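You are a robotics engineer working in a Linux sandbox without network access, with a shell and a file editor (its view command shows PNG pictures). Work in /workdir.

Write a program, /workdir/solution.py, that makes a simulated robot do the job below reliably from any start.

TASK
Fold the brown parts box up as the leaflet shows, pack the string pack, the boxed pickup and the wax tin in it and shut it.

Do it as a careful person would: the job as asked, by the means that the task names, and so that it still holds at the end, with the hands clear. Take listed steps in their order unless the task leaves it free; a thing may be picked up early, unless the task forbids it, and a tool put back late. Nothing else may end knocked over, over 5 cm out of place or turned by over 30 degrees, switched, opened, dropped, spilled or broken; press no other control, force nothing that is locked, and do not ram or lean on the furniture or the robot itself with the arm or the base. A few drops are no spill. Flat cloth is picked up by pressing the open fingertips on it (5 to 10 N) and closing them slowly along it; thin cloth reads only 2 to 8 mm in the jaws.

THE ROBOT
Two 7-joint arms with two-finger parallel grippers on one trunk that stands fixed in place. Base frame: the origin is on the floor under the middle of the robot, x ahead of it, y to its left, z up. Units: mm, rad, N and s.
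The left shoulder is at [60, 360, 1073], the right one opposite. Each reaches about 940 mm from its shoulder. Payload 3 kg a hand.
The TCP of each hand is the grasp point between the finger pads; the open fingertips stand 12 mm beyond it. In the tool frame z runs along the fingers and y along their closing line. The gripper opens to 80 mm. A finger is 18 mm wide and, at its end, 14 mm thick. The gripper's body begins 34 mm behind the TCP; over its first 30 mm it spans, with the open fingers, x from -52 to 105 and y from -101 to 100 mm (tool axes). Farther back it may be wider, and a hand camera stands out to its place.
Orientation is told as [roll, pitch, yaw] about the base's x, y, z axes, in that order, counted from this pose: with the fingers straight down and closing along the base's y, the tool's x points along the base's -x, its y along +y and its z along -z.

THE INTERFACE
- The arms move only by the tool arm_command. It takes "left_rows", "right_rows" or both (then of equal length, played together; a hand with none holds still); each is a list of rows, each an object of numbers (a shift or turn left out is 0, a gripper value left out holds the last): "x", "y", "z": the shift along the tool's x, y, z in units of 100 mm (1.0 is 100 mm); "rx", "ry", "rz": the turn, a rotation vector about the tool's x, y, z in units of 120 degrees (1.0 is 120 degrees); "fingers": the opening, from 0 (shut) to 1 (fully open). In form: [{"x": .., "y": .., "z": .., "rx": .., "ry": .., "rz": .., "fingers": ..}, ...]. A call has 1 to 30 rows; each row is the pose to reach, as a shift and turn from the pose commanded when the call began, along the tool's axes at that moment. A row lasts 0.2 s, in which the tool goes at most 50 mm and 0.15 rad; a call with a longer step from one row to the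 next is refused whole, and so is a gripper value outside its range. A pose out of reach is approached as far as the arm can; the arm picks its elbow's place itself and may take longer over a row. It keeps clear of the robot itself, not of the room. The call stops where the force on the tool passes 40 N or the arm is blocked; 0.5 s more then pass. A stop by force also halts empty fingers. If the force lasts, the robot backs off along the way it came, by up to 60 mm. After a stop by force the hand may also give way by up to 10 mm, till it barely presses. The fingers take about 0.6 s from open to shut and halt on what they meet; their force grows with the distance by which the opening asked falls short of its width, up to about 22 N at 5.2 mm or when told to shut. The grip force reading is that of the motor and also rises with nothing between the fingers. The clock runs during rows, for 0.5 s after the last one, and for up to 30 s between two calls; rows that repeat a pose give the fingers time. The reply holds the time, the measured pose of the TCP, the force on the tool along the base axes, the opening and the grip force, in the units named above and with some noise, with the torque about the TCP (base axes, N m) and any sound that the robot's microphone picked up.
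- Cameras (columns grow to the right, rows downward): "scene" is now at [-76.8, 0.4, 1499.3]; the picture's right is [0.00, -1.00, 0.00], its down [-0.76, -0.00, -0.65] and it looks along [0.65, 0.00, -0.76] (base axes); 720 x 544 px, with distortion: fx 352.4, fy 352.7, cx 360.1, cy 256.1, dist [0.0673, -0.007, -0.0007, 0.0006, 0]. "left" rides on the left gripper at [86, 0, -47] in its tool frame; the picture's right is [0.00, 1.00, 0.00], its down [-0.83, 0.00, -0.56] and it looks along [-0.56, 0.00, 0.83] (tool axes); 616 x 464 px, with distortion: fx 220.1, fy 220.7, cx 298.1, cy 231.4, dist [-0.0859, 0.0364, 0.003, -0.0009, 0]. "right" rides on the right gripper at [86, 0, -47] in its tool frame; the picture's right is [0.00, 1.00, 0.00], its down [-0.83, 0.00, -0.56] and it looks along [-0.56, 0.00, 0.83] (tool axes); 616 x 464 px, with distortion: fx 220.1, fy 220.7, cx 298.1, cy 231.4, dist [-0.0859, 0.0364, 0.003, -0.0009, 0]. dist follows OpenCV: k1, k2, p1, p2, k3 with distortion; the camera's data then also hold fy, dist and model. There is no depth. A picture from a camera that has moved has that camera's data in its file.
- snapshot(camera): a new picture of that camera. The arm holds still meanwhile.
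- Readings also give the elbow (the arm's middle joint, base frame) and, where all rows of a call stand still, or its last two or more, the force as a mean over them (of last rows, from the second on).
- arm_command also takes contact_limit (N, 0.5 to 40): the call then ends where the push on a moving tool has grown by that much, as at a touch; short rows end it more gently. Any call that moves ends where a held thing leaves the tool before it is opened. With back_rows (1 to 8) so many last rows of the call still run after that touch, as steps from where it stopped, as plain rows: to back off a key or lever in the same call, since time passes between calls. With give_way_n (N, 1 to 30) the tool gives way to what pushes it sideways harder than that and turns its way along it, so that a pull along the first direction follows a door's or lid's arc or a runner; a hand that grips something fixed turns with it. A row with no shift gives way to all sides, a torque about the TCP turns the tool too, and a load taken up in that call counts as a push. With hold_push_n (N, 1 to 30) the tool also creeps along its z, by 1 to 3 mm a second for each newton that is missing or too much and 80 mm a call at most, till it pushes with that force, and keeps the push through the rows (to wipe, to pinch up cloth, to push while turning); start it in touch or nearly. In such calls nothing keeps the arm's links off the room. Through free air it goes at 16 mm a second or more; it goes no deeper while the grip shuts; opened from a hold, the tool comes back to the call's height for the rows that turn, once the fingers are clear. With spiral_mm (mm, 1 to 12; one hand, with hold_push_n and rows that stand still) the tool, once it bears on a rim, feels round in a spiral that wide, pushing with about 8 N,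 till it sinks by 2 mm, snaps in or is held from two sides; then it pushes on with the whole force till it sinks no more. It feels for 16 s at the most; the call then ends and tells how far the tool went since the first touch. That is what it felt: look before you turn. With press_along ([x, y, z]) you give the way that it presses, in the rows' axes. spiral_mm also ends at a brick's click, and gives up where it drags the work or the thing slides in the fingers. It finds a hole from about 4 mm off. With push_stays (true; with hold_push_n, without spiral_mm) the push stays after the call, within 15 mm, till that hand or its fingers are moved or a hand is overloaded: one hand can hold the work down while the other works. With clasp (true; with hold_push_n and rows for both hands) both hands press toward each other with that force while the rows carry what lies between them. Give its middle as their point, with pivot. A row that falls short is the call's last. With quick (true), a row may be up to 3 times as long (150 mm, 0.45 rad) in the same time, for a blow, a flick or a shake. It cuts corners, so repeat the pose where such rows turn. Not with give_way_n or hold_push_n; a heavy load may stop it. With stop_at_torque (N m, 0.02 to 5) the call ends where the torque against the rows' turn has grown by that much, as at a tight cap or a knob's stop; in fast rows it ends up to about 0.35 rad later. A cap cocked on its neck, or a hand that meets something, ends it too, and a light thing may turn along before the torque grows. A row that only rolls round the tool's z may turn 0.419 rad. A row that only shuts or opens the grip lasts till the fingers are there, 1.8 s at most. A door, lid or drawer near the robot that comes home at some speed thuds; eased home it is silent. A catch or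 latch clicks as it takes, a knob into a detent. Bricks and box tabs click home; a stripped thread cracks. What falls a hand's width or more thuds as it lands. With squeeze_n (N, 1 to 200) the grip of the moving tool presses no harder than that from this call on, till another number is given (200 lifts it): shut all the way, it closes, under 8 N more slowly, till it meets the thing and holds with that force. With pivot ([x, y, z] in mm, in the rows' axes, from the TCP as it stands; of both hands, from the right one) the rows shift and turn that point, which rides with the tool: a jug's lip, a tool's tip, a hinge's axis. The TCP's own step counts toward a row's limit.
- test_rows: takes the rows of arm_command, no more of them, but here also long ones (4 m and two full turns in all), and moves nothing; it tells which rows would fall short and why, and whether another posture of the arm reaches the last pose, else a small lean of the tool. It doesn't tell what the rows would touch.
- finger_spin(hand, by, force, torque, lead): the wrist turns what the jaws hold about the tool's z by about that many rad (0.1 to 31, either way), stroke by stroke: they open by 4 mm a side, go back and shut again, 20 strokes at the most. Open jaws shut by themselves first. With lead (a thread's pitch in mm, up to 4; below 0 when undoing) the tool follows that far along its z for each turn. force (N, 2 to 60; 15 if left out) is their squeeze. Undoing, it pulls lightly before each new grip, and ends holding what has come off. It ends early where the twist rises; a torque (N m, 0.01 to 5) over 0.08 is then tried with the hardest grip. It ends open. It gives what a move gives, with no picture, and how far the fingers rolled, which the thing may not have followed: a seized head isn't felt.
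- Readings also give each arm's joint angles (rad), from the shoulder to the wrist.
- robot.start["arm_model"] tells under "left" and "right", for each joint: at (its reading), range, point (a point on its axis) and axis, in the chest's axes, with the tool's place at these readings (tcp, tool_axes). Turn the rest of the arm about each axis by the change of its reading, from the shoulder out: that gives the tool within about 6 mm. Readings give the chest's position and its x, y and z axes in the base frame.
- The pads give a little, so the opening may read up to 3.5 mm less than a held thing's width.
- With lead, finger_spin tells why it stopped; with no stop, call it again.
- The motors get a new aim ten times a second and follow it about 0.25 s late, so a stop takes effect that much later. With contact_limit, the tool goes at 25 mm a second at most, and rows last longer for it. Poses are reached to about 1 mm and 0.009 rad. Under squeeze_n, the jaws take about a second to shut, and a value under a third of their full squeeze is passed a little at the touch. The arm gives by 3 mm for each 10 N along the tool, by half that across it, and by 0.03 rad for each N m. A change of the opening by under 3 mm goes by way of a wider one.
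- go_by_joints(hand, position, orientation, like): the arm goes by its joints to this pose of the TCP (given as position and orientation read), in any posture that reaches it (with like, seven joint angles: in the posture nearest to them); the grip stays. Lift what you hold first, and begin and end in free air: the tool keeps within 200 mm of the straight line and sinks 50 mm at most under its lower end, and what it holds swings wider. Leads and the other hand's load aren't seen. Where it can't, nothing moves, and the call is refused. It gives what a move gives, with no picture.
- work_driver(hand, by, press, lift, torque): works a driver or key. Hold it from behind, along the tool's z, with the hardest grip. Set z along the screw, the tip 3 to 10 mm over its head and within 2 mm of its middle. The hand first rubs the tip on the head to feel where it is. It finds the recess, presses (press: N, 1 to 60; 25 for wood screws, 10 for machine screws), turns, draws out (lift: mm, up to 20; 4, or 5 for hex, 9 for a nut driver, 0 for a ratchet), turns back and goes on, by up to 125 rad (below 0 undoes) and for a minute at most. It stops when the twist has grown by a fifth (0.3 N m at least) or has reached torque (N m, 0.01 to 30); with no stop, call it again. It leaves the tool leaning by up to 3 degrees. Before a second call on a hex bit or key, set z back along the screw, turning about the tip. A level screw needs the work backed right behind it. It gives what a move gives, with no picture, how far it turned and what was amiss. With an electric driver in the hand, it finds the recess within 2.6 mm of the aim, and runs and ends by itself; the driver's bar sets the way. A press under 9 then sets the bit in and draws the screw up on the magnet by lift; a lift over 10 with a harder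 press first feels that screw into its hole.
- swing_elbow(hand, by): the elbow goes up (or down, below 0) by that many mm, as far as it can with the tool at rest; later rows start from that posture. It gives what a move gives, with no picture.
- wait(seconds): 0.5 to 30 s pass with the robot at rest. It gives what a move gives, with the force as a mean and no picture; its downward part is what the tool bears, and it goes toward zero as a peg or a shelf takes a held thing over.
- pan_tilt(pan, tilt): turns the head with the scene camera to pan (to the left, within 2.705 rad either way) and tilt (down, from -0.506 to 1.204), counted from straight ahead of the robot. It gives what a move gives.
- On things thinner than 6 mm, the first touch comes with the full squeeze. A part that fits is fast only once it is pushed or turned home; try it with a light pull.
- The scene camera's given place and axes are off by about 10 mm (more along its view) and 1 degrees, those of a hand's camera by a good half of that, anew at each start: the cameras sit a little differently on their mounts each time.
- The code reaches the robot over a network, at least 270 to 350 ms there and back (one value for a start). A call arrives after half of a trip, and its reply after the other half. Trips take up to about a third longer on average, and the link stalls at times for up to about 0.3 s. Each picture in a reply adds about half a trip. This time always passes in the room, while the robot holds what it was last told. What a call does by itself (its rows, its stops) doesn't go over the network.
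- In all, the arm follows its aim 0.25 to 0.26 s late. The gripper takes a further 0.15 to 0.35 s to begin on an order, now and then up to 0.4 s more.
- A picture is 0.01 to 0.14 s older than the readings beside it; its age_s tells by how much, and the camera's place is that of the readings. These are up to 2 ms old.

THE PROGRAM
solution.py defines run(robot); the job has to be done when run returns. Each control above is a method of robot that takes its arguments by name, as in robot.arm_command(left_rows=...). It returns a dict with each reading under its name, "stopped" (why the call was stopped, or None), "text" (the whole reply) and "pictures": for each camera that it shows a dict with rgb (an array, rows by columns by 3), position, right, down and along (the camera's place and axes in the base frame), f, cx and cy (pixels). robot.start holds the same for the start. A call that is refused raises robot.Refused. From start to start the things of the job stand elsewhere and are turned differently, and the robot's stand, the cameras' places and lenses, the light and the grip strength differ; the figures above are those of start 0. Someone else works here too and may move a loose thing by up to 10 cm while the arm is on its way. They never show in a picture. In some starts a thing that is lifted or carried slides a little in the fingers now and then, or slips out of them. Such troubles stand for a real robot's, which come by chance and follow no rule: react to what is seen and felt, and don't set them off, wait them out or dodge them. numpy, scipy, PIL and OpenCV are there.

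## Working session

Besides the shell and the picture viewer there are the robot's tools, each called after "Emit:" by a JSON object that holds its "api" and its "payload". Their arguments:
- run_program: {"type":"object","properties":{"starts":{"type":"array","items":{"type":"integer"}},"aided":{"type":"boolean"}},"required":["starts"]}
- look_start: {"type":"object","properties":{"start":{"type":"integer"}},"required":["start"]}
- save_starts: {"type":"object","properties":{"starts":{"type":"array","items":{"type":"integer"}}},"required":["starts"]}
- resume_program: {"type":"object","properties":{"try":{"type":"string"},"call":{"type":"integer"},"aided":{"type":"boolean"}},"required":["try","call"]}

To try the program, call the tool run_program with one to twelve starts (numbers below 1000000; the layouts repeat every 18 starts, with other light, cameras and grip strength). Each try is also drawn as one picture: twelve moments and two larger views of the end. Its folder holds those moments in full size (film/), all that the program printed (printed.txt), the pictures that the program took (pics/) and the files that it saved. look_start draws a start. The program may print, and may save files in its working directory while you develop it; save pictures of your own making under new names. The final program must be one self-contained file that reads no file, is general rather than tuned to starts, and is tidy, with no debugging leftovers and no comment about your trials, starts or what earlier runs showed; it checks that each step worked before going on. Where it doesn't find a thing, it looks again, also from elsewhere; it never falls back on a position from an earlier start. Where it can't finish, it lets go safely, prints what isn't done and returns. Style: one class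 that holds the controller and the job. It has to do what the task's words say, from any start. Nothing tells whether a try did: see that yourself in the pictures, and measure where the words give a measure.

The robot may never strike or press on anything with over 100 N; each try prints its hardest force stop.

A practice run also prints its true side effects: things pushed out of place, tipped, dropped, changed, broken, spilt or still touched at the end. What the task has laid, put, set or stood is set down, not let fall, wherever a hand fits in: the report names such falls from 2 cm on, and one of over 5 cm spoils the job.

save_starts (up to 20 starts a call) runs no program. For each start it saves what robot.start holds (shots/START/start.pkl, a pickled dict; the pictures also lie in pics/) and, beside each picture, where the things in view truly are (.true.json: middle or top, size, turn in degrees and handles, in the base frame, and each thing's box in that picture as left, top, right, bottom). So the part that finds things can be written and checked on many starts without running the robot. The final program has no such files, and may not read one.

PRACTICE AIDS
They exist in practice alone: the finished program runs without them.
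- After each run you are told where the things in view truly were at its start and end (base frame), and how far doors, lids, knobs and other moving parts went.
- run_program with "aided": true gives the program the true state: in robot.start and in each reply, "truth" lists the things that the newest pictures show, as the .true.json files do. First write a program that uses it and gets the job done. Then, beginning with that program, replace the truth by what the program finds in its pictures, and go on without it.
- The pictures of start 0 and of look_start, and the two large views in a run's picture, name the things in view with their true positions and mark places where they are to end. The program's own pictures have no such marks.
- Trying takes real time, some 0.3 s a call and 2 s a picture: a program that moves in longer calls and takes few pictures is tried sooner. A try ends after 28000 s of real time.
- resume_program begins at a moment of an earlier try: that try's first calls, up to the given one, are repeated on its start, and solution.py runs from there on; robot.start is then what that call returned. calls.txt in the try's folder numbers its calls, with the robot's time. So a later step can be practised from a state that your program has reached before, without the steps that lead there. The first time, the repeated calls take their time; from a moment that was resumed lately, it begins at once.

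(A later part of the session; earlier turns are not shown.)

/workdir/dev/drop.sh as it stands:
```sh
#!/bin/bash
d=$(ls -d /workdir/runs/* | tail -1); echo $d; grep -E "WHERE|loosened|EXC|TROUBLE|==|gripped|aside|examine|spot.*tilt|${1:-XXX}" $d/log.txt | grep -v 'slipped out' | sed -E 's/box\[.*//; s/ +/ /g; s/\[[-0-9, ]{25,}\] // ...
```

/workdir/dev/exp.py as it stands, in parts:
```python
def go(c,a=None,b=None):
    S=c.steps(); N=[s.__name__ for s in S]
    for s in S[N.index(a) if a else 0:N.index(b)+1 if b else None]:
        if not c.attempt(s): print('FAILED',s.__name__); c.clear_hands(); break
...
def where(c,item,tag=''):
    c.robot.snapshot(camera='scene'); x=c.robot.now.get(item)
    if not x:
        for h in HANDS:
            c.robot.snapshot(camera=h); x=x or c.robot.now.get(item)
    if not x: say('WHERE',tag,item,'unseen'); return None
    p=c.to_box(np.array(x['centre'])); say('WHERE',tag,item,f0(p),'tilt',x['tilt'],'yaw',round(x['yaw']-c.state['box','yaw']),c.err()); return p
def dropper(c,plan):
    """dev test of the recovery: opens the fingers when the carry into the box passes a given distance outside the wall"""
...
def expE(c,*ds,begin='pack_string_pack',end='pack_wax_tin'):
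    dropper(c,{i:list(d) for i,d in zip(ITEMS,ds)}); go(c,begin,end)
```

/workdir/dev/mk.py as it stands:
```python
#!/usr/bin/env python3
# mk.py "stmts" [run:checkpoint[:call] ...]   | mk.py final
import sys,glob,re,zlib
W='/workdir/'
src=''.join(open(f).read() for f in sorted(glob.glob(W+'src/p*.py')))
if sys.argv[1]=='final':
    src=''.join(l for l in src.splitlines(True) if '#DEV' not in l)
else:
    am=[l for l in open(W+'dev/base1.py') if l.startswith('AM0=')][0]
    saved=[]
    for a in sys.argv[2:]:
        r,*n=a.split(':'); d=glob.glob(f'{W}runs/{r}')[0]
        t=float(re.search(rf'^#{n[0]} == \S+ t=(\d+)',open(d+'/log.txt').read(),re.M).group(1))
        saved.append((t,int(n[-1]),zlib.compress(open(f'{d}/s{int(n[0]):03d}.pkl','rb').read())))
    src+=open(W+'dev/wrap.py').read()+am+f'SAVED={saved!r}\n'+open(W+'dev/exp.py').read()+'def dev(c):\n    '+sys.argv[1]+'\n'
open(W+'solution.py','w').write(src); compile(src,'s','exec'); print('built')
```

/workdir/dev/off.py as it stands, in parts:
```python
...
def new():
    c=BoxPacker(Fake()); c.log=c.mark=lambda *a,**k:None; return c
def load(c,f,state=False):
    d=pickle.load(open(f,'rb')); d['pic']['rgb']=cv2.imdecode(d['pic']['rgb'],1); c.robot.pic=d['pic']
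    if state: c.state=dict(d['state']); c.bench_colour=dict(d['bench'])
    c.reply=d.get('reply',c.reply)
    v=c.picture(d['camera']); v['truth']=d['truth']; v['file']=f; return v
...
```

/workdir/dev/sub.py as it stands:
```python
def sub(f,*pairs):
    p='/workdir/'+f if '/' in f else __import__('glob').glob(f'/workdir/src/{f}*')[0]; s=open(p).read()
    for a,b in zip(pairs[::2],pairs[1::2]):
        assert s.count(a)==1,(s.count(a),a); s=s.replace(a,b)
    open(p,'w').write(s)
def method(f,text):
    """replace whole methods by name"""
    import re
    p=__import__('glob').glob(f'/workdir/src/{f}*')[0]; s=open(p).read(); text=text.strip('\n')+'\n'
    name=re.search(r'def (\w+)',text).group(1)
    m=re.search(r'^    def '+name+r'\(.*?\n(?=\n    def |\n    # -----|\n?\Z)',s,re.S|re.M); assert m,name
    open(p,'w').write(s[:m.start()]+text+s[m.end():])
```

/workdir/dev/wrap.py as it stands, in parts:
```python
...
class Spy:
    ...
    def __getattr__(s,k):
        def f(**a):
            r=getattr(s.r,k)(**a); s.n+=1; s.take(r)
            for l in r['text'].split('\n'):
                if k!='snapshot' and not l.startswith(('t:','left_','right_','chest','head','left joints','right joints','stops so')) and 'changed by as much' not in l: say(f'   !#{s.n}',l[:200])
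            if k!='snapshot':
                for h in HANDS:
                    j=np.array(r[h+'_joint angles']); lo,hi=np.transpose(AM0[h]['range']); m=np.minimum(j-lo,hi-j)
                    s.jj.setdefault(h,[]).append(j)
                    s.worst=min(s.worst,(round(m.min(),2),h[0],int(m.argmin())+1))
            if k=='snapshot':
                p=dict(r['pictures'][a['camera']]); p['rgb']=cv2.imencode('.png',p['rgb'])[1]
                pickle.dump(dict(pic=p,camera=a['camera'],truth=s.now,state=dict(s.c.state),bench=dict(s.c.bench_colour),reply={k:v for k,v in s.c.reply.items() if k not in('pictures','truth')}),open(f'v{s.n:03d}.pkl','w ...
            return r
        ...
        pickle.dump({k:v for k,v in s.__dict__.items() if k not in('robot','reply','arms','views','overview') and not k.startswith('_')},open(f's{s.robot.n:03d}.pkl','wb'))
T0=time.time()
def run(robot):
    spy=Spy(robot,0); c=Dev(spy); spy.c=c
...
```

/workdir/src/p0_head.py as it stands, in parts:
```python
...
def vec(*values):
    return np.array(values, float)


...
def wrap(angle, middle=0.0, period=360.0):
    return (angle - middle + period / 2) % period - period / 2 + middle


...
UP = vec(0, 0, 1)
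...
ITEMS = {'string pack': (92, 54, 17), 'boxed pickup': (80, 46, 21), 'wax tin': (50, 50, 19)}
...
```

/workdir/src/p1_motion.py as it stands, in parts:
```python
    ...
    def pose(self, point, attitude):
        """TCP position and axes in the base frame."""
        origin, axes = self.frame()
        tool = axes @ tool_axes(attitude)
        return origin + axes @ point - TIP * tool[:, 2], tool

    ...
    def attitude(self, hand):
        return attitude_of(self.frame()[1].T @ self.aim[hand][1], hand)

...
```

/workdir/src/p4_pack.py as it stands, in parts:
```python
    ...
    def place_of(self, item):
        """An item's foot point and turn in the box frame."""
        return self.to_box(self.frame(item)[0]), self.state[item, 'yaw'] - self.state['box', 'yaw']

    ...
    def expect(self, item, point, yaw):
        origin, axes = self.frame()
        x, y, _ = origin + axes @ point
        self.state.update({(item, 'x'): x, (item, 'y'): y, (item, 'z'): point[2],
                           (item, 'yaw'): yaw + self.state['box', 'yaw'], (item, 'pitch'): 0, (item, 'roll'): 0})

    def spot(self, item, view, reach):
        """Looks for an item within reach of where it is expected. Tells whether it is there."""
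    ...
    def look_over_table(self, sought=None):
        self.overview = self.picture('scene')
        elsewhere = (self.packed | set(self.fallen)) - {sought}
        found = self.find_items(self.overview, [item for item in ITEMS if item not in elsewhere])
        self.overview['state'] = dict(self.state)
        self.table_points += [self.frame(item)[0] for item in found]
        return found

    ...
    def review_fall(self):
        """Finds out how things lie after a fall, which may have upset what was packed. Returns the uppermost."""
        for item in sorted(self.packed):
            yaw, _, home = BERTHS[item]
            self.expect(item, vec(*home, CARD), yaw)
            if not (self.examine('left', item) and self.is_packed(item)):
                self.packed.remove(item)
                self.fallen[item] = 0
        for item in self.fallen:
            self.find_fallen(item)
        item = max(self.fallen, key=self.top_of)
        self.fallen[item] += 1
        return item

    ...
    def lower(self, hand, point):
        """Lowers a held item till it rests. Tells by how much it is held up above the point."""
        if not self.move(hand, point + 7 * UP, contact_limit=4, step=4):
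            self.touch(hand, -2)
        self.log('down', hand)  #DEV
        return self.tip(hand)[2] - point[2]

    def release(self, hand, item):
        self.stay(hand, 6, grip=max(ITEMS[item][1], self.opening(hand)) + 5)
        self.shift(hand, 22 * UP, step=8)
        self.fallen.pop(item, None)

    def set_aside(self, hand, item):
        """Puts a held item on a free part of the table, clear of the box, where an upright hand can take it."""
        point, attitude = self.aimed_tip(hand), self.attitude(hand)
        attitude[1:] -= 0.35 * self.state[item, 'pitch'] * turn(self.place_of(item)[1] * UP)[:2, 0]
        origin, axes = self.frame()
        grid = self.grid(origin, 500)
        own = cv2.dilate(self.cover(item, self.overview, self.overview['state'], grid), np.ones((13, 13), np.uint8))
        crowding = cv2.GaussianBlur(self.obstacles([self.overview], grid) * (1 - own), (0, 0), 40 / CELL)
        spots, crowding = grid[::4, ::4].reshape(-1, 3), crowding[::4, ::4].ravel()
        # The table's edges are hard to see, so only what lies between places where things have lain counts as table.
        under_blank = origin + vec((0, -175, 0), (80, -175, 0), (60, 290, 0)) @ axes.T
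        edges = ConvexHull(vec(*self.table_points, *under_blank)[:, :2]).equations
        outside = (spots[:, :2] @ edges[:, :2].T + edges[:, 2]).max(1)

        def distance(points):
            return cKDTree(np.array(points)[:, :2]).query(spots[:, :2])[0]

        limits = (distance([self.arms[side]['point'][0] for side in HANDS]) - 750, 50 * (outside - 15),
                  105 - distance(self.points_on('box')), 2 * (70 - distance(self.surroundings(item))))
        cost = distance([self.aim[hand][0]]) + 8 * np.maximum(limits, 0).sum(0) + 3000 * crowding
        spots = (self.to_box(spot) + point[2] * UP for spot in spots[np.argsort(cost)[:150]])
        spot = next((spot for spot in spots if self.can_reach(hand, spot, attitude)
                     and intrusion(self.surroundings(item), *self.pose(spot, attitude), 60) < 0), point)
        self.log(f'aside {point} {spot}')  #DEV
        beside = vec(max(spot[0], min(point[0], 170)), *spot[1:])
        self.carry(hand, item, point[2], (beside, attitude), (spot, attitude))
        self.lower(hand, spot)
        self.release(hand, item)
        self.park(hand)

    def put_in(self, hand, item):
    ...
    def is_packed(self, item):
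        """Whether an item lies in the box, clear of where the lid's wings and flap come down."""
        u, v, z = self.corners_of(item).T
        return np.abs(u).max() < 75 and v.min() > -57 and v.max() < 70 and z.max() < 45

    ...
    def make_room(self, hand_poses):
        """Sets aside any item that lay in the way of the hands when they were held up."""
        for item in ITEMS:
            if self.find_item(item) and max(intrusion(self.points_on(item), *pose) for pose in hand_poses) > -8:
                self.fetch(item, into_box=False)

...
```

```bash
cd /workdir; cat > /tmp/c.py <<'E'
from off import *
c=new(); f=sorted(glob.glob(W+'runs/073_start1007/v99*.pkl'))[0]; v=load(c,f,True)
for i in ITEMS: print(i,c.place_of(i),c.state[i,'pitch'])
E
dev/py /tmp/c.py; cat > /tmp/e.py <<'E'
from sub import *
sub('p4',"""        for item in sorted(self.packed):
""","""        if max(self.fallen.values()) > 12:
            raise RuntimeError('a fallen item cannot be taken up again')
        self.look_over_table()
        for item in sorted(self.packed):
""","""        self.lower(hand, spot)
        self.release(hand, item)
""","""        self.lower(hand, spot)
        self.release(hand, item)
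        self.expect(item, vec(*spot[:2], 0), attitude[0])
""")
sub('dev/wrap.py',"            r=getattr(s.r,k)(**a)","            assert time.time()-T0<LIMIT,'dev time limit'\n            r=getattr(s.r,k)(**a)","T0=time.time()\n","T0=time.time(); LIMIT=4000\n")
sub('dev/exp.py',"    dropper(c,{i:list(d)","    global LIMIT; LIMIT=1200\n    dropper(c,{i:list(d)")
E
dev/py /tmp/e.py; rm runs/07[123]*/v1???.pkl runs/073*/v2???.pkl; df -h /workdir | tail -1; dev/mk.py "expE(c,(),(),(-8,10),begin='pack_wax_tin',end='shut')" 070_start1007:782
```

```text
string pack (array([-43.1,  10.4,   3. ]), np.float64(90.49407794706495)) 0
boxed pickup (array([54.6,  4.2, 27.7]), np.float64(0.8414538631443413)) -49.43774033187049
wax tin (array([ 31.2, -21. ,   3. ]), np.float64(158.24574035217185)) 0
/dev/vda        252G  5.8G   76G   8% /
built
```

Emit:
{"api": "resume_program", "payload": {"try": "070_start1007", "call": 782, "aided": true}}

```text
start 1007: the program ran to its end; ended at 2365 s after 427 calls; force stops 0; side effects: none; picture: runs/074_start1007/film.png
truly, at the start (base frame, mm): brown parts box middle [482.0, 0.0, 741.0], turned 13.0 degrees; string pack middle [689.0, 166.0, 748.0], turned -60.0 degrees; brown parts box inside top [481.0, 2.0, 743.0], turned 13.0 degrees; boxed pickup middle [734.0, 19.0, 750.0], turned -88.0 degrees; wax tin middle [728.0, -135.0, 749.0], turned -3.0 degrees; brown parts box inner wall middle [516.0, -148.0, 741.0], turned to 0.0 degrees (shut 90.0, open 0.0); brown parts box wall top middle [510.0, -121.0, 741.0], turned to -0.0 degrees (shut 90.0, open 0.0); brown parts box right lid wing middle [531.0, 207.0, 741.0], turned to 0.0 degrees (shut 90.0, open 0.0); brown parts box right back ear middle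 [563.0, 117.0, 741.0], turned to 0.0 degrees (shut 90.0, open 0.0); brown parts box right front ear middle [607.0, -71.0, 741.0], turned to -0.0 degrees (shut 90.0, open 0.0); brown parts box front wall middle [504.0, -94.0, 741.0], turned to -0.0 degrees (shut 90.0, open 0.0); brown parts box lid middle [439.0, 182.0, 741.0], turned to 0.0 degrees (shut 90.0, open 0.0); brown parts box back wall middle [460.0, 94.0, 741.0], turned to -0.0 degrees (shut 90.0, open 0.0); brown parts box right side middle [585.0, 24.0, 741.0], turned to -0.0 degrees (shut 90.0, open 0.0); brown parts box left front ear middle [401.0, -119.0, 741.0], turned to -0.0 degrees (shut 90.0, open 0.0); brown parts box lid flap middle [419.0, 266.0, 741.0], turned to 0.0 degrees (shut 90.0, open 0.0)
truly, at the end (base frame, mm): brown parts box inside top [510.0, 29.0, 743.0], turned 11.0 degrees; brown parts box back wall middle [496.0, 99.0, 766.0], turned to 87.6 degrees (shut 90.0, open 0.0); pin block middle [768.0, 465.0, 749.0], turned -90.0 degrees; brown parts box wall top middle [523.0, -40.0, 791.0], turned to 89.8 degrees (shut 90.0, open 0.0); brown parts box lid middle [509.0, 34.0, 788.0], turned to 94.8 degrees (shut 90.0, open 0.0); brown parts box front wall middle [524.0, -43.0, 766.0], turned to 89.4 degrees (shut 90.0, open 0.0); brown parts box inner wall middle [523.0, -36.0, 766.0], turned to 89.4 degrees (shut 90.0, open 0.0); brown parts box left lid wing middle [434.0, 17.0, 769.0], turned to 91.1 degrees (shut 90.0, open 0.0); brown parts box right side middle [590.0, 43.0, 766.0], turned to 89.6 degrees (shut 90.0, open 0.0); brown parts box left side middle [430.0, 11.0, 766.0], turned to 89.6 degrees (shut 90.0, open 0.0)
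truly, parts that move: brown parts box inner wall turns from 90 (shut) to 0 (open) degrees: 0 at the start, 0 to 89.4 on the way, 89.4 at the end; brown parts box wall top turns from 90 (shut) to 0 (open) degrees: -0 at the start, -0 to 90.3 on the way, 89.8 at the end; brown parts box right lid wing turns from 90 (shut) to 0 (open) degrees: 0 at the start, 0 to 92.3 on the way, 91.6 at the end; brown parts box right back ear turns from 90 (shut) to 0 (open) degrees: 0 at the start, 0 to 90.3 on the way, 89.5 at the end; brown parts box right front ear turns from 90 (shut) to 0 (open) degrees: -0 at the start, -0 to 89.6 on the way, 89.6 at the end; brown parts box front wall turns from 90 (shut) to 0 (open) degrees: -0 at the start, -0 to 89.4 on the way, 89.4 at the end; brown parts box lid turns from 90 (shut) to 0 (open) degrees: 0 at the start, -0.8 to 94.8 on the way, 94.8 at the end; brown parts box back wall turns from 90 (shut) to 0 (open) degrees: -0 at the start, -0 to 90.5 on the way, 87.6 at the end
pack wax tin: the wax tin slipped out of the fingers
pack wax tin: the boxed pickup slipped out of the fingers
pack wax tin: the boxed pickup is not in its place in the box
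pack wax tin: the wax tin slipped out of the fingers
```

```bash
cd /workdir; dev/drop.sh | grep -v "spot\|examine S" | head -50
```

```text
/workdir/runs/074_start1007
#794 gripped 48.2 [-0.5 0. 0. ] R[183 -209 6] F[-0 0 1] g48 
WHERE drop-8 T [56 -43 28] tilt 98 yaw 16 
#818 examine P 0.71 true[56 3 29] err[0.5 -0.8 -0.2] y-3 tilt47 p-48 r3 
#838 examine T 0.58 true[52 -42 19] err[-1.6 -2.4 0.7] tilt98 p-14 r87 
#850 examine P 0.70 true[56 3 29] err[-0.3 -0.2 1.2] y0 tilt47 p50 r1 
#862 gripped 45.6 [-0.5 0. 0. ] L[63 4 53] F[0 0 1] g46 
#862 aside [63.5 2.6 53.1] [193.3 91.8 53.1] 
#892 examine T 0.53 true[54 -41 19] err[-0.9 -1.1 1.9] tilt98 p10 r85 
#907 loosened [ 57.2 -37.5 47. ] 83 L[64 14 43] F[-0 -0 0] g0 
#938 examine T 0.75 true[54 -11 3] err[-1.3 0.4 -0.4] tilt180 
#950 gripped 46.7 [-1.4 0. 0. ] L[54 -10 17] F[-0 -1 0] g47 
#950 aside [ 54.8 -10.2 16.8] [191.5 -61. 16.8] 
#969 gripped 46.5 [-1.1 0.1 7. ] L[186 92 8] F[-0 -0 2] g46 
#1002 examine P 0.84 true[174 34 -0] err[0.2 -0.1 -0.4] y0 
#1013 gripped 45.5 [-1.2 0. 0. ] L[174 34 9] F[0 -1 1] g46 
TROUBLE RuntimeError('the P is not in its place in the box') ['pack_wax_tin:1551', 'pack:1539', 'stow:1522']
#1068 gripped 48.1 [-40. 0. 0.] L[190 -63 6] F[0 -0 0] g48 
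WHERE drop10 T [157 -35 9] tilt 0 yaw 127 
#1092 examine P 0.79 true[29 42 3] err[0.2 -0.3 -0.4] y-1 
#1112 examine T 0.86 true[157 -32 -0] err[0.5 -0.1 -2.4] p-6 r12 
#1123 gripped 48.3 [0.1 0. 0. ] L[157 -31 11] F[-1 1 0] g48 
#1123 aside [156.7 -31.1 11.1] [ 181.7 -109. 11.1] 
#1142 gripped 48.2 [-1.1 0. 0. ] R[183 -108 6] F[0 -0 -0] g48 
#1160 == pack_wax_tin t=2272 real=389 J=0.31l4 l5:-0.6/0.49 r5:-0.5/0.55 
#1209 == shut t=2365 real=447 J=0.32l4 l5:1.7/0.31 r5:0.8/0.35 
```

```bash
cd /workdir; cp -r src dev/src074; sed -n '/^#1013/,/^#1058/p' runs/074_start1007/log.txt | sed -E 's/box\[.*//; s/ +/ /g' | cut -c1-170
```

```text
#1013 gripped 45.5 [-1.2 0. 0. ] L[174 34 9] F[0 -1 1] g46 
#1014 carried [36, 36, 36, 72, 72, 72, 72, 72, 72, 72] L[30 12 72] F[-1 -1 -1] g46 
#1016 look l q=0.86 
#1016 in hand 0.92 slid [1. 0. 0.] true[30 11 63] err[-0.5 -0.8 0.2] y-0 L[30 11 72] F[0 1 -2] g46 
#1020 down L[30 13 12] F[1 1 0] g46 
#1032 look l q=0.88 
#1032 spot boxed pickup l 0.77 0.74 true[30 40 3] err[-5.1 -1.2 -0.4] y-1 
TROUBLE RuntimeError('the boxed pickup is not in its place in the box') ['pack_wax_tin:1551', 'pack:1539', 'stow:1522']
#1032 at L[16 0 129] F[1 -0 1] g80 R[-150 -410 199] F[0 0 0] g0 
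#1039 look l q=0.99 rocked:0/0 F:89/89 T:90/90 I:92/89 B:28/32 Lid:3/-1 Fl:48/50 Ns:89/89 NFe:90/0 NBe:92/91 Nw:92/92 Fs:90/89 FFe:82/0 FBe:92/87 Fw:92/92 
#1043 spot boxed pickup s 0.54 0.43 true[29 42 3] err[-17.7 1.6 2.6] y3 
#1043 spot wax tin s 0.85 1.00 true[190 -61 -0] err[-1.4 -0.9 -0.4] tilt180 
#1046 look r q=0.85 
#1046 spot boxed pickup r 0.75 0.81 true[30 40 3] err[0.7 -0.9 -0.4] y-0 
#1053 look r q=0.86 
#1053 spot boxed pickup r 0.78 0.79 true[30 40 3] err[0.6 -0.8 -0.4] y-0 
#1057 spot wax tin s 0.85 1.00 true[190 -64 -0] err[-1.2 -1.1 -0.4] tilt180 
#1057 grip wax tin left [191.3 -62.7 6. ] [-39.9 0. 0. ] 
#1062 spot wax tin l 0.87 1.00 true[190 -64 -0] err[0.8 -1.1 -0.4] tilt180 
#1064 spot wax tin l 0.87 1.00 true[190 -64 -0] err[0.6 -1.0 -0.4] tilt180 
#1068 gripped 48.1 [-40. 0. 0.] L[190 -63 6] F[0 -0 0] g48 
WHERE drop10 wax tin [157 -35 9] tilt 0 yaw 127 
#1073 carried [33, 33, 33, 33, 70, 70, 70, 70, 70, 70, 70] L[92 -38 110] F[0 0 1] g0 
TROUBLE RuntimeError('the wax tin slipped out of the fingers') ['pack_wax_tin:1551', 'pack:1537', 'fetch:1491', '<lambda>:1880', 'put_in:1878', 'put_in:1418', 'carry:1366
#1073 at L[92 -38 110] F[0 0 1] g0 R[-148 -412 199] F[-0 0 0] g0 
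#1080 look l q=0.99 rocked:0/0 F:89/0 T:90/90 I:92/89 B:28/32 Lid:3/-1 Fl:48/50 Ns:89/89 NFe:90/90 NBe:92/91 Nw:92/92 Fs:90/89 FFe:83/0 FBe:92/87 Fw:92/92 
#1092 examine boxed pickup 0.79 [74, 55, 59, 24, -15, 17, 3, 15, 64, 54, 45, 27, 39, 35] true[29 42 3] err[0.2 -0.3 -0.4] y-1 
#1100 examine string pack 0.85 [85, 76, 74, 65, 18, 13, 15, -38, 75, 71, 75, 39, 38, -17] true[-43 9 3] err[0.5 -0.9 -0.4] y-0 tilt180 
#1112 examine wax tin 0.86 [84, 87, 79, 81, 86, 87, 45, 48, 20] true[157 -32 -0] err[0.5 -0.1 -2.4] p-6 r12 
#1112 grip wax tin left [156.5 -32.2 11.1] [-1.8 0. 0. ] 
#1117 spot wax tin l 0.83 0.59 true[157 -32 -0] err[0.8 -1.4 -2.4] p-6 r12 
#1119 spot wax tin l 0.81 0.51 true[157 -32 -0] err[0.3 -1.2 -2.4] p-6 r12 
#1123 gripped 48.3 [0.1 0. 0. ] L[157 -31 11] F[-1 1 0] g48 
#1123 aside [156.7 -31.1 11.1] [ 181.7 -109. 11.1] 
#1124 carried [38, 38, 38, 38, 38, 38, 38] L[181 -108 38] F[0 -0 -1] g48 
#1126 down L[182 -109 11] F[-0 -1 0] g48 
#1131 spot wax tin s 0.85 1.00 true[182 -109 -0] err[-2.2 -1.0 -0.4] 
#1131 grip wax tin right [ 184.2 -108. 6. ] [-0.1 0. 0. ] 
#1136 spot wax tin r 0.85 1.00 true[182 -109 -0] err[-0.1 -1.0 -0.4] 
#1138 spot wax tin r 0.85 0.62 true[182 -109 -0] err[-0.4 -0.9 -0.4] 
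#1142 gripped 48.2 [-1.1 0. 0. ] R[183 -108 6] F[0 -0 -0] g48 
#1143 carried [33, 33, 33, 33, 70, 70, 70, 70, 70, 70, 70] R[28 -21 70] F[-0 0 1] g48 
#1145 look r q=0.73 
#1145 in hand 0.94 slid [ 0.3 -0.5 0. ] true[27 -23 64] err[-1.2 0.7 2.4] R[28 -23 70] F[0 0 0] g48 
#1149 down R[27 -20 9] F[-0 1 -0] g48 
#1155 look r q=0.95 
#1155 spot wax tin r 0.79 0.60 true[26 -18 3] err[0.7 -2.3 -0.4] 
#1160 == pack_wax_tin t=2272 real=389 J=0.31l4 l5:-0.6/0.49 r5:-0.5/0.55 
#1165 look l q=0.99 B:28/32 Lid:4/-1 Fl:48/50 
#1178 under L[0 256 67] F[-1 -0 0] g0 R[-0 -85 41] F[0 -1 -0] g0 
#1179 swung L[-0 51 73] F[1 1 3] g76 R[-0 -84 41] F[-0 1 0] g0 
#1182 look r q=0.93 
#1182 slid [1.8 4.8 0. ] 
#1184 look r q=0.93 
#1184 slid [ 1.8 5.8 -0. ] 
#1187 ready L[2 46 57] F[0 1 1] g76 R[-0 -118 86] F[1 0 -0] g0 
#1188 tucked L[2 46 57] F[-1 2 1] g76 R[-0 -67 61] F[1 -2 -1] g0 
#1189 past L[2 45 53] F[0 1 0] g76 R[-0 -67 61] F[0 -2 0] g0 
#1190 on face L[2 45 53] F[-1 2 2] g76 R[0 -65 69] F[1 -3 0] g0 
#1191 both L[1 44 49] F[0 1 1] g76 R[0 -65 56] F[-1 -2 -1] g0 
#1192 entered L[1 44 48] F[-1 1 2] g76 R[1 -65 56] F[0 -2 -0] g0 
#1193 eased L[2 44 48] F[-1 2 1] g76 R[0 -73 55] F[-0 -1 -1] g0 
#1194 left it L[1 44 48] F[-0 -1 -0] g76 R[-0 -142 65] F[-1 -1 0] g0 
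#1196 pressed L[2 41 47] F[-0 0 2] g76 
#1204 look l q=0.98 B:87/88 Lid:90/95 Fl:90/85 
#1209 == shut t=2365 real=447 J=0.32l4 l5:1.7/0.31 r5:0.8/0.35 
```

```bash
cd /workdir; cat src/p3_fold.py src/p5_shut.py
```

```text
    # ---------------------------------------------------------------- ways of working the card

    def approach(self, hand, point, attitude, **options):
        """Goes over a point of the box, looks whether the box is still there, and goes down."""
        for _ in range(3):
            self.hover(hand, point, attitude, **options)
            self.look(hand)
            if np.linalg.norm((self.aimed_tip(hand) - point)[:2]) < 8:
                break
        self.move(hand, (vec(point[0], point[1], max(point[2], 75)), attitude))
        self.move_exactly(hand, point, contact_limit=8, step=5)

    def hold(self, hand, u, v, attitude, force=25, **options):
        """Presses the blank onto the table and keeps it so."""
        self.approach(hand, vec(u, v, 14), attitude, **options)
        self.press_down(hand, force)

    def press_down(self, hand, force):
        self.touch(hand, -3, 4)
        self.stay(hand, 6, hold_push_n=force, push_stays=True, press_along=-UP)

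    def hinge(self, panel, place):
        """For a panel whose parent lies flat: a point of its crease, the way it folds, and its depth."""
        _, way, crease, outline = PANELS[panel]
        depth = max(way[:2] @ point for point in outline) - crease
        return way * crease + np.abs(np.cross(way, UP)) * place, -way, depth

    def lift_edge(self, hand, panel, place, attitude, **options):
        """Gets a flat panel off the table: a fingertip pushes on its cut edge and swings it up briskly."""
        hinge, inward, depth = self.hinge(panel, place)
        start = hinge - inward * (depth + 5) - corner(attitude, inward - UP)
        for attempt in range(5):
            self.hover(hand, start, attitude, **options)
            self.look(hand, {panel: self.state[panel]})
            if self.state[panel] > 20:
                return
            self.move(hand, (start + 40 * UP, attitude))
            self.move_exactly(hand, start + 6 * UP, contact_limit=6, step=5)
            # Beyond the table's edge the fingertip would sink and push on the table instead.
            if not self.move(hand, start - 2 * UP, contact_limit=2, step=1.2) or attempt % 2:
                self.move_exactly(hand, start + 1.2 * UP)
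            self.stay(hand, 9, hold_push_n=12 + attempt, press_along=inward)
            self.log('push', hand)  #DEV
            pressed, radius = self.aimed_tip(hand), depth - 3
            self.move(hand, *[pressed + radius * (inward * (1 - cos(a)) + UP * sin(a)) for a in range(13, 79, 13)])
            self.log('arc', hand)  #DEV
            self.shift(hand, 3 * UP - inward * (0.8 * radius + 8), step=12)
            self.state[panel] = 35
        raise RuntimeError(f'the {panel} does not come off the table')

    def crease(self, hand, panel, place, attitude, end_attitude, angle, strokes=1, dwell=8):
        """Slips a fingertip under a lifted panel and bends it far over, as card springs back by a third."""
        hinge, inward, depth = self.hinge(panel, place)
        attitude, end_attitude, radius = vec(*attitude), vec(*end_attitude), 26

        def pushing(a):
            leaning = attitude + (end_attitude - attitude) * np.clip((a - 90) / 30, 0, 1)
            r = radius + (37 - radius) * np.clip((a - 90) / 60, 0, 1)
            point = hinge - inward * (r * cos(a) + 1.5 * sin(a)) + UP * (1.5 + r * sin(a) - 1.5 * cos(a))
            return point - corner(leaning, inward - UP), leaning

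        foot = hinge - corner(attitude, inward - UP)
        start = foot - inward * (depth + 3)
        self.move(hand, (start + 55 * UP, attitude))
        self.move_exactly(hand, start + 4 * UP, contact_limit=8, step=5)
        raising = [foot - inward * (depth * cos(a) + 1.5 * sin(a)) + UP * max(4, depth * (sin(a) - 1) + radius)
                   for a in range(30, 91, 15)]
        self.move(hand, *raising, step=6)
        for _ in range(strokes):
            self.move(hand, *map(pushing, np.linspace(90, angle, 8)), step=6, rest=dwell)
            self.log('fold', hand)  #DEV
            self.move(hand, *map(pushing, np.linspace(angle, 70, 7)), step=12)
        self.move(hand, (hinge - 40 * inward + 70 * UP, attitude), step=15)

    def fold_flat_panel(self, hand, panel, lift, press, angle, least, elbow=0.4, height=110, **options):
        """Lifts and creases a panel till it stands at `least` degrees by itself.

        `lift` and `press` give the place along the crease and the hand's attitudes for these two parts.
        """
        self.lift_edge(hand, panel, *lift, elbow=elbow, height=height)
        hinge = self.hinge(panel, press[0])[0]
        for _ in range(3):
            self.crease(hand, panel, *press, angle, **options)
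            self.move(hand, (hinge + 120 * UP, press[1]))
            self.look(hand, {panel: 0.66 * min(angle, 160) - 14})
            if self.state[panel] >= least:
                return
        raise RuntimeError(f'the {panel} does not stay up')

    # ---------------------------------------------------------------- the leaflet's steps

    def fold_near_side(self):
        """The arm with more room folds, since a wrist close to its own shoulder may flip over; the other holds."""
        def room(hand):
            position, axes = self.pose(vec(-100, 0, 0), (0, 0, 20 * HANDS[hand]))
            return np.linalg.norm((position - 250 * axes[:, 2] - self.arms[hand]['point'][0])[:2])

        holder, folder = sorted(HANDS, key=room)
        out = HANDS[holder]
        for lean in (20, 16, 12, 8, 4):
            u, v, attitude = 74 - 1.2 * lean, (60 - lean) * out, (0, lean, 18 * out)
            if self.can_reach(holder, vec(u + 10, v, -10), attitude):
                break
        self.hold(holder, u, v, attitude)
        self.fold_flat_panel(folder, 'near side', (35 * out, (0, 0, -12 * out)),
                             (-35 * out, (0, 0, -18 * out), (0, -10, -20 * out)),
                             angle=150, least=65, strokes=2, dwell=4)

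    def fold_far_side(self):
        self.park('left', -180)
        self.hold('right', -42, -20, (0, 0, -18))
        self.fold_flat_panel('left', 'far side', (-15, (-180, 0, 12)), (35, (-180, 0, 18), (-180, 10, 20)),
                             angle=150, least=65, strokes=2, dwell=4)

    def obstacles(self, views, grid):
        """A table map of what is not bare table: things on it, its edges and what lies beyond them."""
        maps = []
        for view in views:
            colour = self.sample(view, cv2.GaussianBlur(view['colour'], (0, 0), 1.2), grid)
            slope = np.hypot(*np.gradient(colour[..., 2]))
            busy = ((slope > 0.04) | (np.abs(colour[..., :2]).max(-1) > 0.1)).astype(np.float32)
            busy[cv2.dilate(self.cover('box', view, self.state, grid), np.ones((9, 9), np.uint8)) > 0] = 0
            maps.append(np.where(np.isnan(slope), 1, busy))
        return np.min(maps, 0).astype(np.float32)

    def choose_workplace(self, views):
        """The place and turn for the blank where both arms work well and the table around it is free."""
        origin, yaw = self.frame()[0], self.state['box', 'yaw']
        middle, reach, size = vec(520, 25), 300, 400
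        busy = self.obstacles(views, self.grid(middle, reach + size))
        patch = self.grid(vec(0, 0), size)
        places = self.grid(middle, reach)
        best = (np.inf,)
        for new_yaw in range(-8, 21, 4):
            u, v, _ = np.moveaxis(patch @ turn(new_yaw * UP), -1, 0)
            blank = (np.abs(u) < np.interp(v, (-205, -200, -135, -128, 125, 240, 255, 320, 325),
                                           (-1, 80, 80, 131, 131, 120, 75, 60, -1)))
            fingers = (u > 0) & (u < 172) & (v > -130) & (v < 330)
            near_fingers = (u < 0) & (u > -150) & (v > -60) & (v < 230)
            room = (blank + 0.3 * fingers + 0.05 * near_fingers).astype(np.float32)
            cost = cv2.matchTemplate(busy, room, cv2.TM_CCORR) / 40 + ((new_yaw - 4) / 8) ** 2
            cost += ((places[..., 0] - middle[0]) / 90) ** 2 + ((places[..., 1] - middle[1]) / 35) ** 2
            cell = np.unravel_index(np.argmin(cost), cost.shape)
            best = min(best, (cost[cell], *places[cell][:2], new_yaw))
        return vec(*best[1:3], origin[2]), best[3] - yaw

    def square_up(self):
        """Takes the blank by its raised side and slides it in front of the robot."""
        views = [self.picture('scene'), self.view_from('right', vec(540, 0), 330, lean=25)]
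        self.look('right', {'near side': 80})
        grip = vec(-82, 20, 22)
        self.approach('right', grip - 2 * ACROSS, (90, 0, 0), grip=40)
        place, swing = self.choose_workplace(views)
        self.log(f'workplace {place} {swing + self.state["box", "yaw"]:.0f}')  #DEV
        self.stay('right', 5, grip=0)
        if not 0.5 < self.opening('right') < 6:
            raise RuntimeError('the near side is not between the fingers')
        self.move('right', (self.to_box(place) + turn(swing * UP) @ grip, (90 + swing, 0, 0)), step=15)
        self.stay('right', 3, grip=40)
        self.state.update({('box', 'x'): place[0], ('box', 'y'): place[1]})
        self.state['box', 'yaw'] += swing
        self.hover('right', (0, 0), (90, 0, 0), 150, grip=80)
        self.look('right', {'near side': 80})
        if np.linalg.norm(self.to_box(place)) > 20:
            raise RuntimeError('the blank did not come along')

    def fold_ear(self, hand, side, end):
        """Sweeps an ear inwards, low down and with the hand turning along so that it pushes squarely."""
        hinge = vec(81.5 * side, 68.3 * end, 14)

        def behind(angle, gap=0, rise=0):
            along, normal = vec(-side * sin(angle), end * cos(angle), 0), vec(side * cos(angle), end * sin(angle), 0)
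            lean = 5 * np.clip((90 - angle) / 45, 0, 1) * normal[:2]
            return (hinge + along * (41 - angle / 48) + normal * (10 + gap) + rise * UP,
                    vec(-end * (angle if side < 0 else 180 - angle), *lean))

        self.reach(hand, *behind(0, 24))
        self.move(hand, *map(behind, np.linspace(0, 145, 20)), step=12, rest=4)
        self.log('ear', hand)  #DEV
        self.move(hand, *map(behind, (128, 110, 92, 75)), behind(72, 3, 55), step=15)

    def pinch_back_ear(self, side):
        """Squeezes a back ear against its side, so that it stays square and cannot catch the back wall."""
        self.reach('left', vec(75 * side, 102, 12), (-90, 0, 0), grip=47)
        self.move('left', vec(75 * side, 40, 12), step=10)
        self.log('sweep', 'left')  #DEV
        self.move('left', (vec(71 * side, 40, 12), (-90, 0, 0), 27), (vec(76.5 * side, 40, 12), (-90, 0, 0), 13),
                  grip=47, step=1.4, rest=6)
        self.log('pinch', 'left')  #DEV
        self.move('left', vec(75 * side, 40, 12), grip=47, rest=3)
        self.move('left', vec(75 * side, 92, 12), vec(75 * side, 92, 70), step=15)

    def check_ears(self, hand, end, angle):
        ears = {f'{side} {end} ear': angle for side in SIDES}
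        self.hover(hand, (0, 20 * HANDS[hand]), (-90 * HANDS[hand], 0, 0), grip=80)
        self.look(hand, {**ears, 'near side': 80, 'far side': 80})
        if min(self.state[ear] for ear in ears) < 50:
            raise RuntimeError(f'a {end} ear still stands out')

    def fold_front_ears(self):
        self.hold('left', 0, 180, (-90, 0, 5), force=15, grip=80)
        for side in SIDES.values():
            self.fold_ear('right', side, -1)
        self.check_ears('right', 'front', 76)

    def fold_back_ears(self):
        self.hold('right', 0, -155, (90, 0, -5), force=20, grip=80)
        for side in SIDES.values():
            self.fold_ear('left', side, 1)
            self.pinch_back_ear(side)
        self.check_ears('left', 'back', 92)

    def on_inner_wall(self, front, inner, radius):
        """A point on the inner wall's outer face, for the angles of the front wall and of the bend above it."""
        return vec(0, -71.7 - 55.7 * cos(front) - radius * cos(front + inner) - 1.5 * sin(front + inner),
                   1.5 + 55.7 * sin(front) + radius * sin(front + inner) - 1.5 * cos(front + inner))

    def raise_front_wall(self):
        self.park('right', 90)
        self.hold('left', 0, 35, (-90, -4, 0))
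        self.log('hold', 'left')  #DEV
        self.lift_edge('right', 'inner wall', 0, (90, -5, 0))
        attitude = (90, 0, -10)
        edge = corner(attitude, ALONG - UP)
        self.move('right', (vec(0, -186, 50), attitude))
        self.move_exactly('right', vec(0, -186, 8), contact_limit=8, step=5)
        path = [vec(0, -167, 9), vec(0, -141, 7), self.on_inner_wall(8, 72, 8)]
        path += [self.on_inner_wall(angle, 62, 10) for angle in range(15, 86, 10)]
        self.move('right', *(path - edge), step=7, rest=3)
        self.log('front', 'right')  #DEV
        path = [self.on_inner_wall(60, 50, 10), self.on_inner_wall(35, 50, 10), vec(0, -150, 50), vec(0, -150, 110)]
        self.move('right', *(path - edge), step=12)
        self.look('right', {'front wall': 37, 'inner wall': 35})
        if self.state['front wall'] < 20:
            raise RuntimeError('the front wall did not come up')

    def straddling(self, front, angle, lean, outer):
        """The waypoint with one finger on the inner wall, `angle` below level, and the other at v = outer."""
        inner = self.on_inner_wall(front, 180 - front + angle, 30) + vec(0, 6.9, -5) * max(0, sin(angle))
        opening = (inner[1] - outer) / cos(lean)
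        return inner - vec(0, cos(lean), sin(lean)) * opening / 2, vec(0, 0, -lean), opening

    def roll_inner_wall(self):
        """Rolls the inner wall over the ears between the open fingers."""
        hand, attitude, self.clicks = 'right', (0, 0, -35), 0
        self.hold('left', 0, 170, (-90, 0, 8), force=17, grip=80)
        if self.rolled_before:
            path = [vec(0, -77.7 - 40 * cos(a), 1.5 + 40 * sin(a)) + 30 * vec(0, cos(35), sin(35))
                    for a in (45, 60, 80)]
            self.reach(hand, path[0] - 25 * ALONG, attitude, grip=60)
        else:
            path = [self.on_inner_wall(*at) - corner(attitude, ALONG, 40)
                    for at in ((30, 40, 35), (50, 40, 35), (70, 48, 37), (78, 60, 42))]
            self.reach(hand, path[0], attitude, grip=40)
        self.move(hand, *path, step=8, hard=True)
        self.log('F', hand)  #DEV
        for at in ((-20, 35), (-10, 35), (0, 30)):
            self.move(hand, self.straddling(80, *at, -86)[:2], grip=40, rest=2, hard=True)
            self.log(f'roll {at}', hand)  #DEV
        # A little sawing frees the wall from the tops of the ears.
        for _ in range(4):
            point = self.aimed_tip(hand) - 2 * UP
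            self.move(hand, *[point - 4 * ALONG, point + 4 * ALONG] * 5, point, step=4, hard=True)
            self.log('dither', hand)  #DEV
        self.let_go('left')
        for at in ((20, 20, -80), (40, 10, -78), (55, 5, -77), (70, 0, -76), (80, 0, -75), (90, 0, -74)):
            self.move(hand, self.straddling(87, *at), rest=3, hard=True)
            self.log(f'roll {at}', hand)  #DEV
        self.rolled_before = True

    def press_tabs_home(self):
        """Holds the tabs over their slots with a grip light enough to let them sink, and leans the palm on the wall."""
        hand = 'right'
        for squeeze in (5, 8, 4, 10, 5, 14):
            self.stay(hand, 4, grip=15, hard=True)
            self.move(hand, (vec(*self.aimed_tip(hand)[:2], 12), (0, 0, 0)), step=4, hard=True)
            self.stay(hand, 10, grip=0, squeeze_n=squeeze, hard=True)
            fine(self, 'pinch')  #DEV
            for push in (14, 23, 29, 29, 29):
                self.stay(hand, 10, hold_push_n=push, squeeze_n=min(squeeze, 6), hard=True)
                fine(self, f'squeeze {push}')  #DEV
                if self.clicks >= 2:
                    break
            self.stay(hand, 5, grip=14, squeeze_n=200, hard=True)
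            for push in (20, 28):
                self.stay(hand, 8, hold_push_n=push, hard=True)
            fine(self, 'open')  #DEV
            if self.clicks >= 2:
                break
        self.shift(hand, 14 * UP, grip=30, rest=3)

    def lock_front_wall(self):
        self.park('right', 0)
        if self.state['front wall'] < 80:
            self.roll_inner_wall()
        else:
            self.approach('right', vec(0, -68.3, 22), (0, 0, 0), grip=30)
        self.press_tabs_home()
        self.state.update({panel: 90.0 for panel in PANELS if panel.endswith(('side', 'front ear'))})
        self.state.update({'wall top': 88.0, 'inner wall': 92.0})
        self.hover('right', (0, -80), (0, 0, 0), 150, grip=80)
        self.look('right', {'front wall': 90})
        if self.state['front wall'] < 80 or self.clicks < 2:
            raise RuntimeError('the tabs are not in their slots')

    def on_front_wall(self, tilt, height=20.5):
        """The waypoint at which the fingers straddle the front wall of a tray that is tipped back."""
        point = vec(0, 71.8, 2.5) + turn(-tilt * ACROSS) @ vec(0, -140.1, height)
        return point, vec(0, 0, tilt)

    def look_at_tilt(self, hand):
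        self.look(hand, {key: self.state[key] for key in ('rocked', 'back wall')})
        return tray_tilt(self.state)

    def tip_tray(self, *tilts):
        """Takes the tray by its front wall, tips it about its back edge to each tilt in turn, and lets go."""
        self.hover('left', (0, -70), (0, 0, 0), 170, grip=30)
        tilt = self.look_at_tilt('left')
        self.move('left', self.on_front_wall(tilt, 80))
        self.move_exactly('left', *self.on_front_wall(tilt), contact_limit=8, step=5)
        self.stay('left', 8, grip=0, squeeze_n=9)
        self.log('pinched', 'left')  #DEV
        if not 4 < self.opening('left') < 16:
            self.stay('left', 4, grip=30, squeeze_n=200)
            raise RuntimeError('the front wall is not between the fingers')
        for begin, end in zip((tilt, *tilts), tilts):
            path = map(self.on_front_wall, np.linspace(begin, end, 2 + int(abs(end - begin) / 5)))
            self.move('left', *path, step=15, rest=10 if end > begin else 0)
            self.log('tipped', 'left')  #DEV
        self.stay('left', 4, grip=24, squeeze_n=200)

    def raise_back_wall(self):
        """Folds the tray over onto its back wall and leaves it leaning there, with the lid on the table."""
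        self.tip_tray(90, 33)
        self.move('left', self.on_front_wall(33, 80), step=10)
        self.state.update({'rocked': 90, 'back wall': 33})
        self.hover('left', (0, -70), (0, 0, 0), 230, grip=80)
        self.look_at_tilt('left')
        if self.state['back wall'] < 25:
            raise RuntimeError('the back wall did not stay up')

    def hold_lid(self, hand, u, v, attitude):
        """Presses the lid onto the table, by way of an arc in case the box has rocked forward."""
        arc = [vec(u, 71.8 + (v - 71.8) * cos(a), 14 + (v - 71.8) * sin(a)) for a in range(44, -1, -4)]
        self.hover(hand, arc[0], attitude, 170)
        self.look_at_tilt(hand)
        self.move(hand, *arc, step=12)
        self.press_down(hand, 25)
        self.log('held', hand)  #DEV
        self.state['rocked'] = 90

    def fold_near_wing(self):
        self.park('left', 0)
        self.hold_lid('left', 52, 236, (0, 25, 18))
        self.fold_flat_panel('right', 'near wing', (215, (0, 0, -12)), (215, (0, 0, -12), (0, -5, -12)),
                             angle=168, least=75, height=140)

    def fold_far_wing(self):
        self.park('left', -180)
        self.hold_lid('right', -45, 212, (0, -5, -18))
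        self.fold_flat_panel('left', 'far wing', (222, (-180, 0, 17)), (230, (-180, 0, 18), (-180, 8, 20)),
                             angle=168, least=75, elbow=0.75)

    def crease_flap(self):
        """Bends the flap only part of the way: its spring against the inner wall is what keeps the lid shut."""
        self.park('left', -90)
        self.hold_lid('right', 0, 134, (90, -4, 0))
        self.fold_flat_panel('left', 'flap', (0, (-90, -5, 0)), (0, (-90, 0, 0), (-90, 0, 0)),
                             angle=93, least=35, dwell=2)

    def set_tray_down(self):
        """Lowers the tray onto its floor and presses the front wall home once more."""
        self.park('left', 0)
        self.tip_tray(0)
        self.move('left', vec(0, -68.3, 12), step=4)
        self.touch('left', 2, 4)
        self.stay('left', 12, hold_push_n=30)
        self.log('palm', 'left')  #DEV
        self.let_go('left')
        self.state['rocked'] = 0
        self.hover('left', (0, -70), (0, 0, 0), 230, grip=80)
        if self.look_at_tilt('left') > 10:
            raise RuntimeError('the tray does not stay on its floor')
        self.state['rocked'] = 0

    # ---------------------------------------------------------------- shutting

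    def on_cover(self, angles, radius):
        """A point on the outer face of the lid or flap, for the angles of back wall, lid and perhaps flap."""
        point, total = vec(0, 71.8, 1.5), 0
        for angle, length in zip(angles, (*(48.9, 132.8)[:len(angles) - 1], radius)):
            total += angle
            point = point + length * vec(0, cos(total), sin(total))
        return point + vec(0, sin(total), -cos(total)) * CARD / 2

    def on_lid(self, lid, back=90, slid=(0, 0)):
        """The waypoint at which one finger leads the lid while the other comes to lie behind the back wall."""
        total = back + lid
        if lid < 30:
            radius = np.interp(total, (30, 45, 73, 96, 132), (142, 120, 110, 92, 69))
            opening = np.interp(total, (73, 96), (0, 76))
        else:
            radius, opening = np.interp(total, (96, 132), (57, 69)) - 0.9 * slid[1], 76
        lean = np.interp(total, (132, 154, 166, 182), (52, 31, 24, 5)) + min(1.1 * slid[1], 13)
        leading = opening / 2 + FINGER_THICK * np.clip((180 - total - lean) / 20, 0, 1)
        point = self.on_cover((back, lid), radius) + vec(0, cos(lean), -sin(lean)) * leading
        return point + slid[0] * ACROSS, vec(0, 4, lean), opening

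    def inspect_cover(self):
        """Measures the back wall, the lid and the flap, and tells whether the box is shut."""
        self.hover('left', (-60, 50), (0, 0, 0), 320, grip=80)
        view, grid = self.picture('left'), self.grid(self.frame()[0], 400)
        evidence = self.evidence('box', view, grid)
        guesses = [{'back wall': back, 'lid': lid, 'flap': 50 if back + lid < 170 else 90}
                   for back, lid in product(range(30, 91, 6), range(0, 91, 6))]
        scores = [(evidence * self.cover('box', view, {**self.state, **guess}, grid)).sum() for guess in guesses]
        self.look('left', guesses[np.argmax(scores)])
        return self.state['back wall'] + self.state['lid'] > 176

    def swing_lid_over(self):
        """Brings the lid from behind the box to above it, while the other hand keeps the box from sliding.

        Returns how far the leading finger has slid on the lid.
        """
        back, lid = self.state['back wall'], self.state['lid']
        point, attitude, opening = self.on_lid(lid, back - 7)
        self.hover('left', point + 35 * ALONG, attitude, 240, grip=opening, elbow=0)
        self.move('left', point + vec(0, 35, 35))
        self.move_exactly('left', point, contact_limit=5, step=5)
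        self.park('right', 90)
        self.reach('right', vec(0, -94 if back + lid < 125 else -150, 41), (90, 0, -35))
        self.shift('right', 10 * ALONG, step=5)
        self.log('under', 'left', 'right')  #DEV
        stages = (0, 45), (3, 70), (5, 80), (8, 88), (25, 90), (42, 90), (50, 90), (57, 90), (64, 90)
        path = [(max(bend, lid), at) for bend, at in stages if at >= min(back, 90)]
        self.move('left', point, *[self.on_lid(*at) for at in path if sum(at) < 135], grip=opening, step=12)
        self.log('swung', 'left', 'right')  #DEV
        self.move('right', vec(0, -140, 50), (vec(0, -135, 95), (90, 0, -3)))
        self.move('left', *[self.on_lid(*at) for at in path if sum(at) >= 135], step=8)
        self.state.update({'back wall': 89, 'lid': 62})
        slid = np.zeros(3)
        for _ in range(2):
            self.look('right')
            slid += self.aimed_tip('left') - self.on_lid(64, slid=slid)[0]
            self.log(f'slid {slid}')  #DEV
            if np.linalg.norm(slid) > 18:
                raise RuntimeError('the box slides away under the lid')
            self.move('left', self.on_lid(64, slid=slid), step=2)
        return slid

    def tuck_flap(self, slid):
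        """Bends the flap in by its tip, no farther than needed, and leads it down behind the front wall."""
        def against_tip(flap, gap=0):
            attitude = vec(90, 0, -np.interp(flap, (50, 98), (3, 8)))
            tip = self.on_cover((90, 64, flap), 40.5)
            return tip + 9 * tool_axes(attitude)[:, 2] - corner(attitude, ALONG) - gap * ALONG, attitude

        def on_face(lid):
            attitude = vec(90, 0, -np.interp(lid, (70, 75), (14, 24)))
            face = self.on_cover((90, lid, np.interp(lid, (70, 75), (103, 106))), 26)
            return face - corner(attitude, ALONG), attitude

        flap = np.clip(self.state['flap'], 25, 50)
        self.move_exactly('right', *against_tip(flap, 25))
        self.log('ready', 'left', 'right')  #DEV
        self.move('right', *map(against_tip, np.linspace(flap, 100, 8)), step=8)
        self.log('tucked', 'left', 'right')  #DEV
        self.move('left', self.on_lid(70, slid=slid), step=1.5, rest=3)
        self.log('past', 'left', 'right')  #DEV
        self.move('right', on_face(70), step=3)
        self.log('on face', 'left', 'right')  #DEV
        self.move_both([self.on_lid(lid, slid=slid) for lid in range(71, 76)], map(on_face, range(71, 76)))
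        self.log('both', 'left', 'right')  #DEV
        self.move('left', self.on_lid(78, slid=slid), step=2, contact_limit=12)
        jammed = self.force('left')[2] > 12
        self.log('entered', 'left', 'right')  #DEV
        self.shift('right', -8 * ALONG, step=2)
        self.log('eased', 'left', 'right')  #DEV
        self.shift('right', vec(0, -70, 10))
        self.log('left it', 'left', 'right')  #DEV
        if jammed:
            raise RuntimeError('the flap does not go in')

    def shut(self):
        if self.inspect_cover():
            return
        slid = self.swing_lid_over()
        self.tuck_flap(slid)
        path = [self.on_lid(lid, slid=slid * (1, (92 - lid) / 12, 1)) for lid in (80, 84, 88, 92)]
        if self.move('left', *path[:2], step=3, contact_limit=12):
            raise RuntimeError('the flap stands on the front wall')
        self.move('left', *path[2:], step=4, rest=20)
        self.log('pressed', 'left')  #DEV
        self.park('right')
        self.shift('left', vec(0, 4, 8), step=3)
        if not self.inspect_cover():
            raise RuntimeError('the lid does not stay shut')
```

```bash
cd /workdir; grep "==" runs/064_start29/log.txt | cut -c1-34 | head -4; cat >> dev/exp.py <<'E'
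def expF(c):
    global LIMIT; LIMIT=900
    c.look_over_table(); c.make_room([(*c.pose(c.place_of(i)[0]+10*UP,(0,0,0)),0) for i in ITEMS]); [where(c,i) for i in ITEMS]
    go(c,'fold_far_side','fold_far_side')
E
n=$(grep "== square_up" runs/064_start29/log.txt | sed -E 's/#([0-9]+).*/\1/'); echo $n; sed -i 's/np.abs(u).max() < 75/np.abs(u).max() < 76/' src/p4_pack.py; dev/mk.py "expF(c)" 064_start29:$n
```

```text
#45 == survey t=84 real=49 J=0.32l
#83 == fold_near_side t=157 real=1
#104 == square_up t=193 real=122 J
#146 == fold_far_side t=279 real=1
104
built
```

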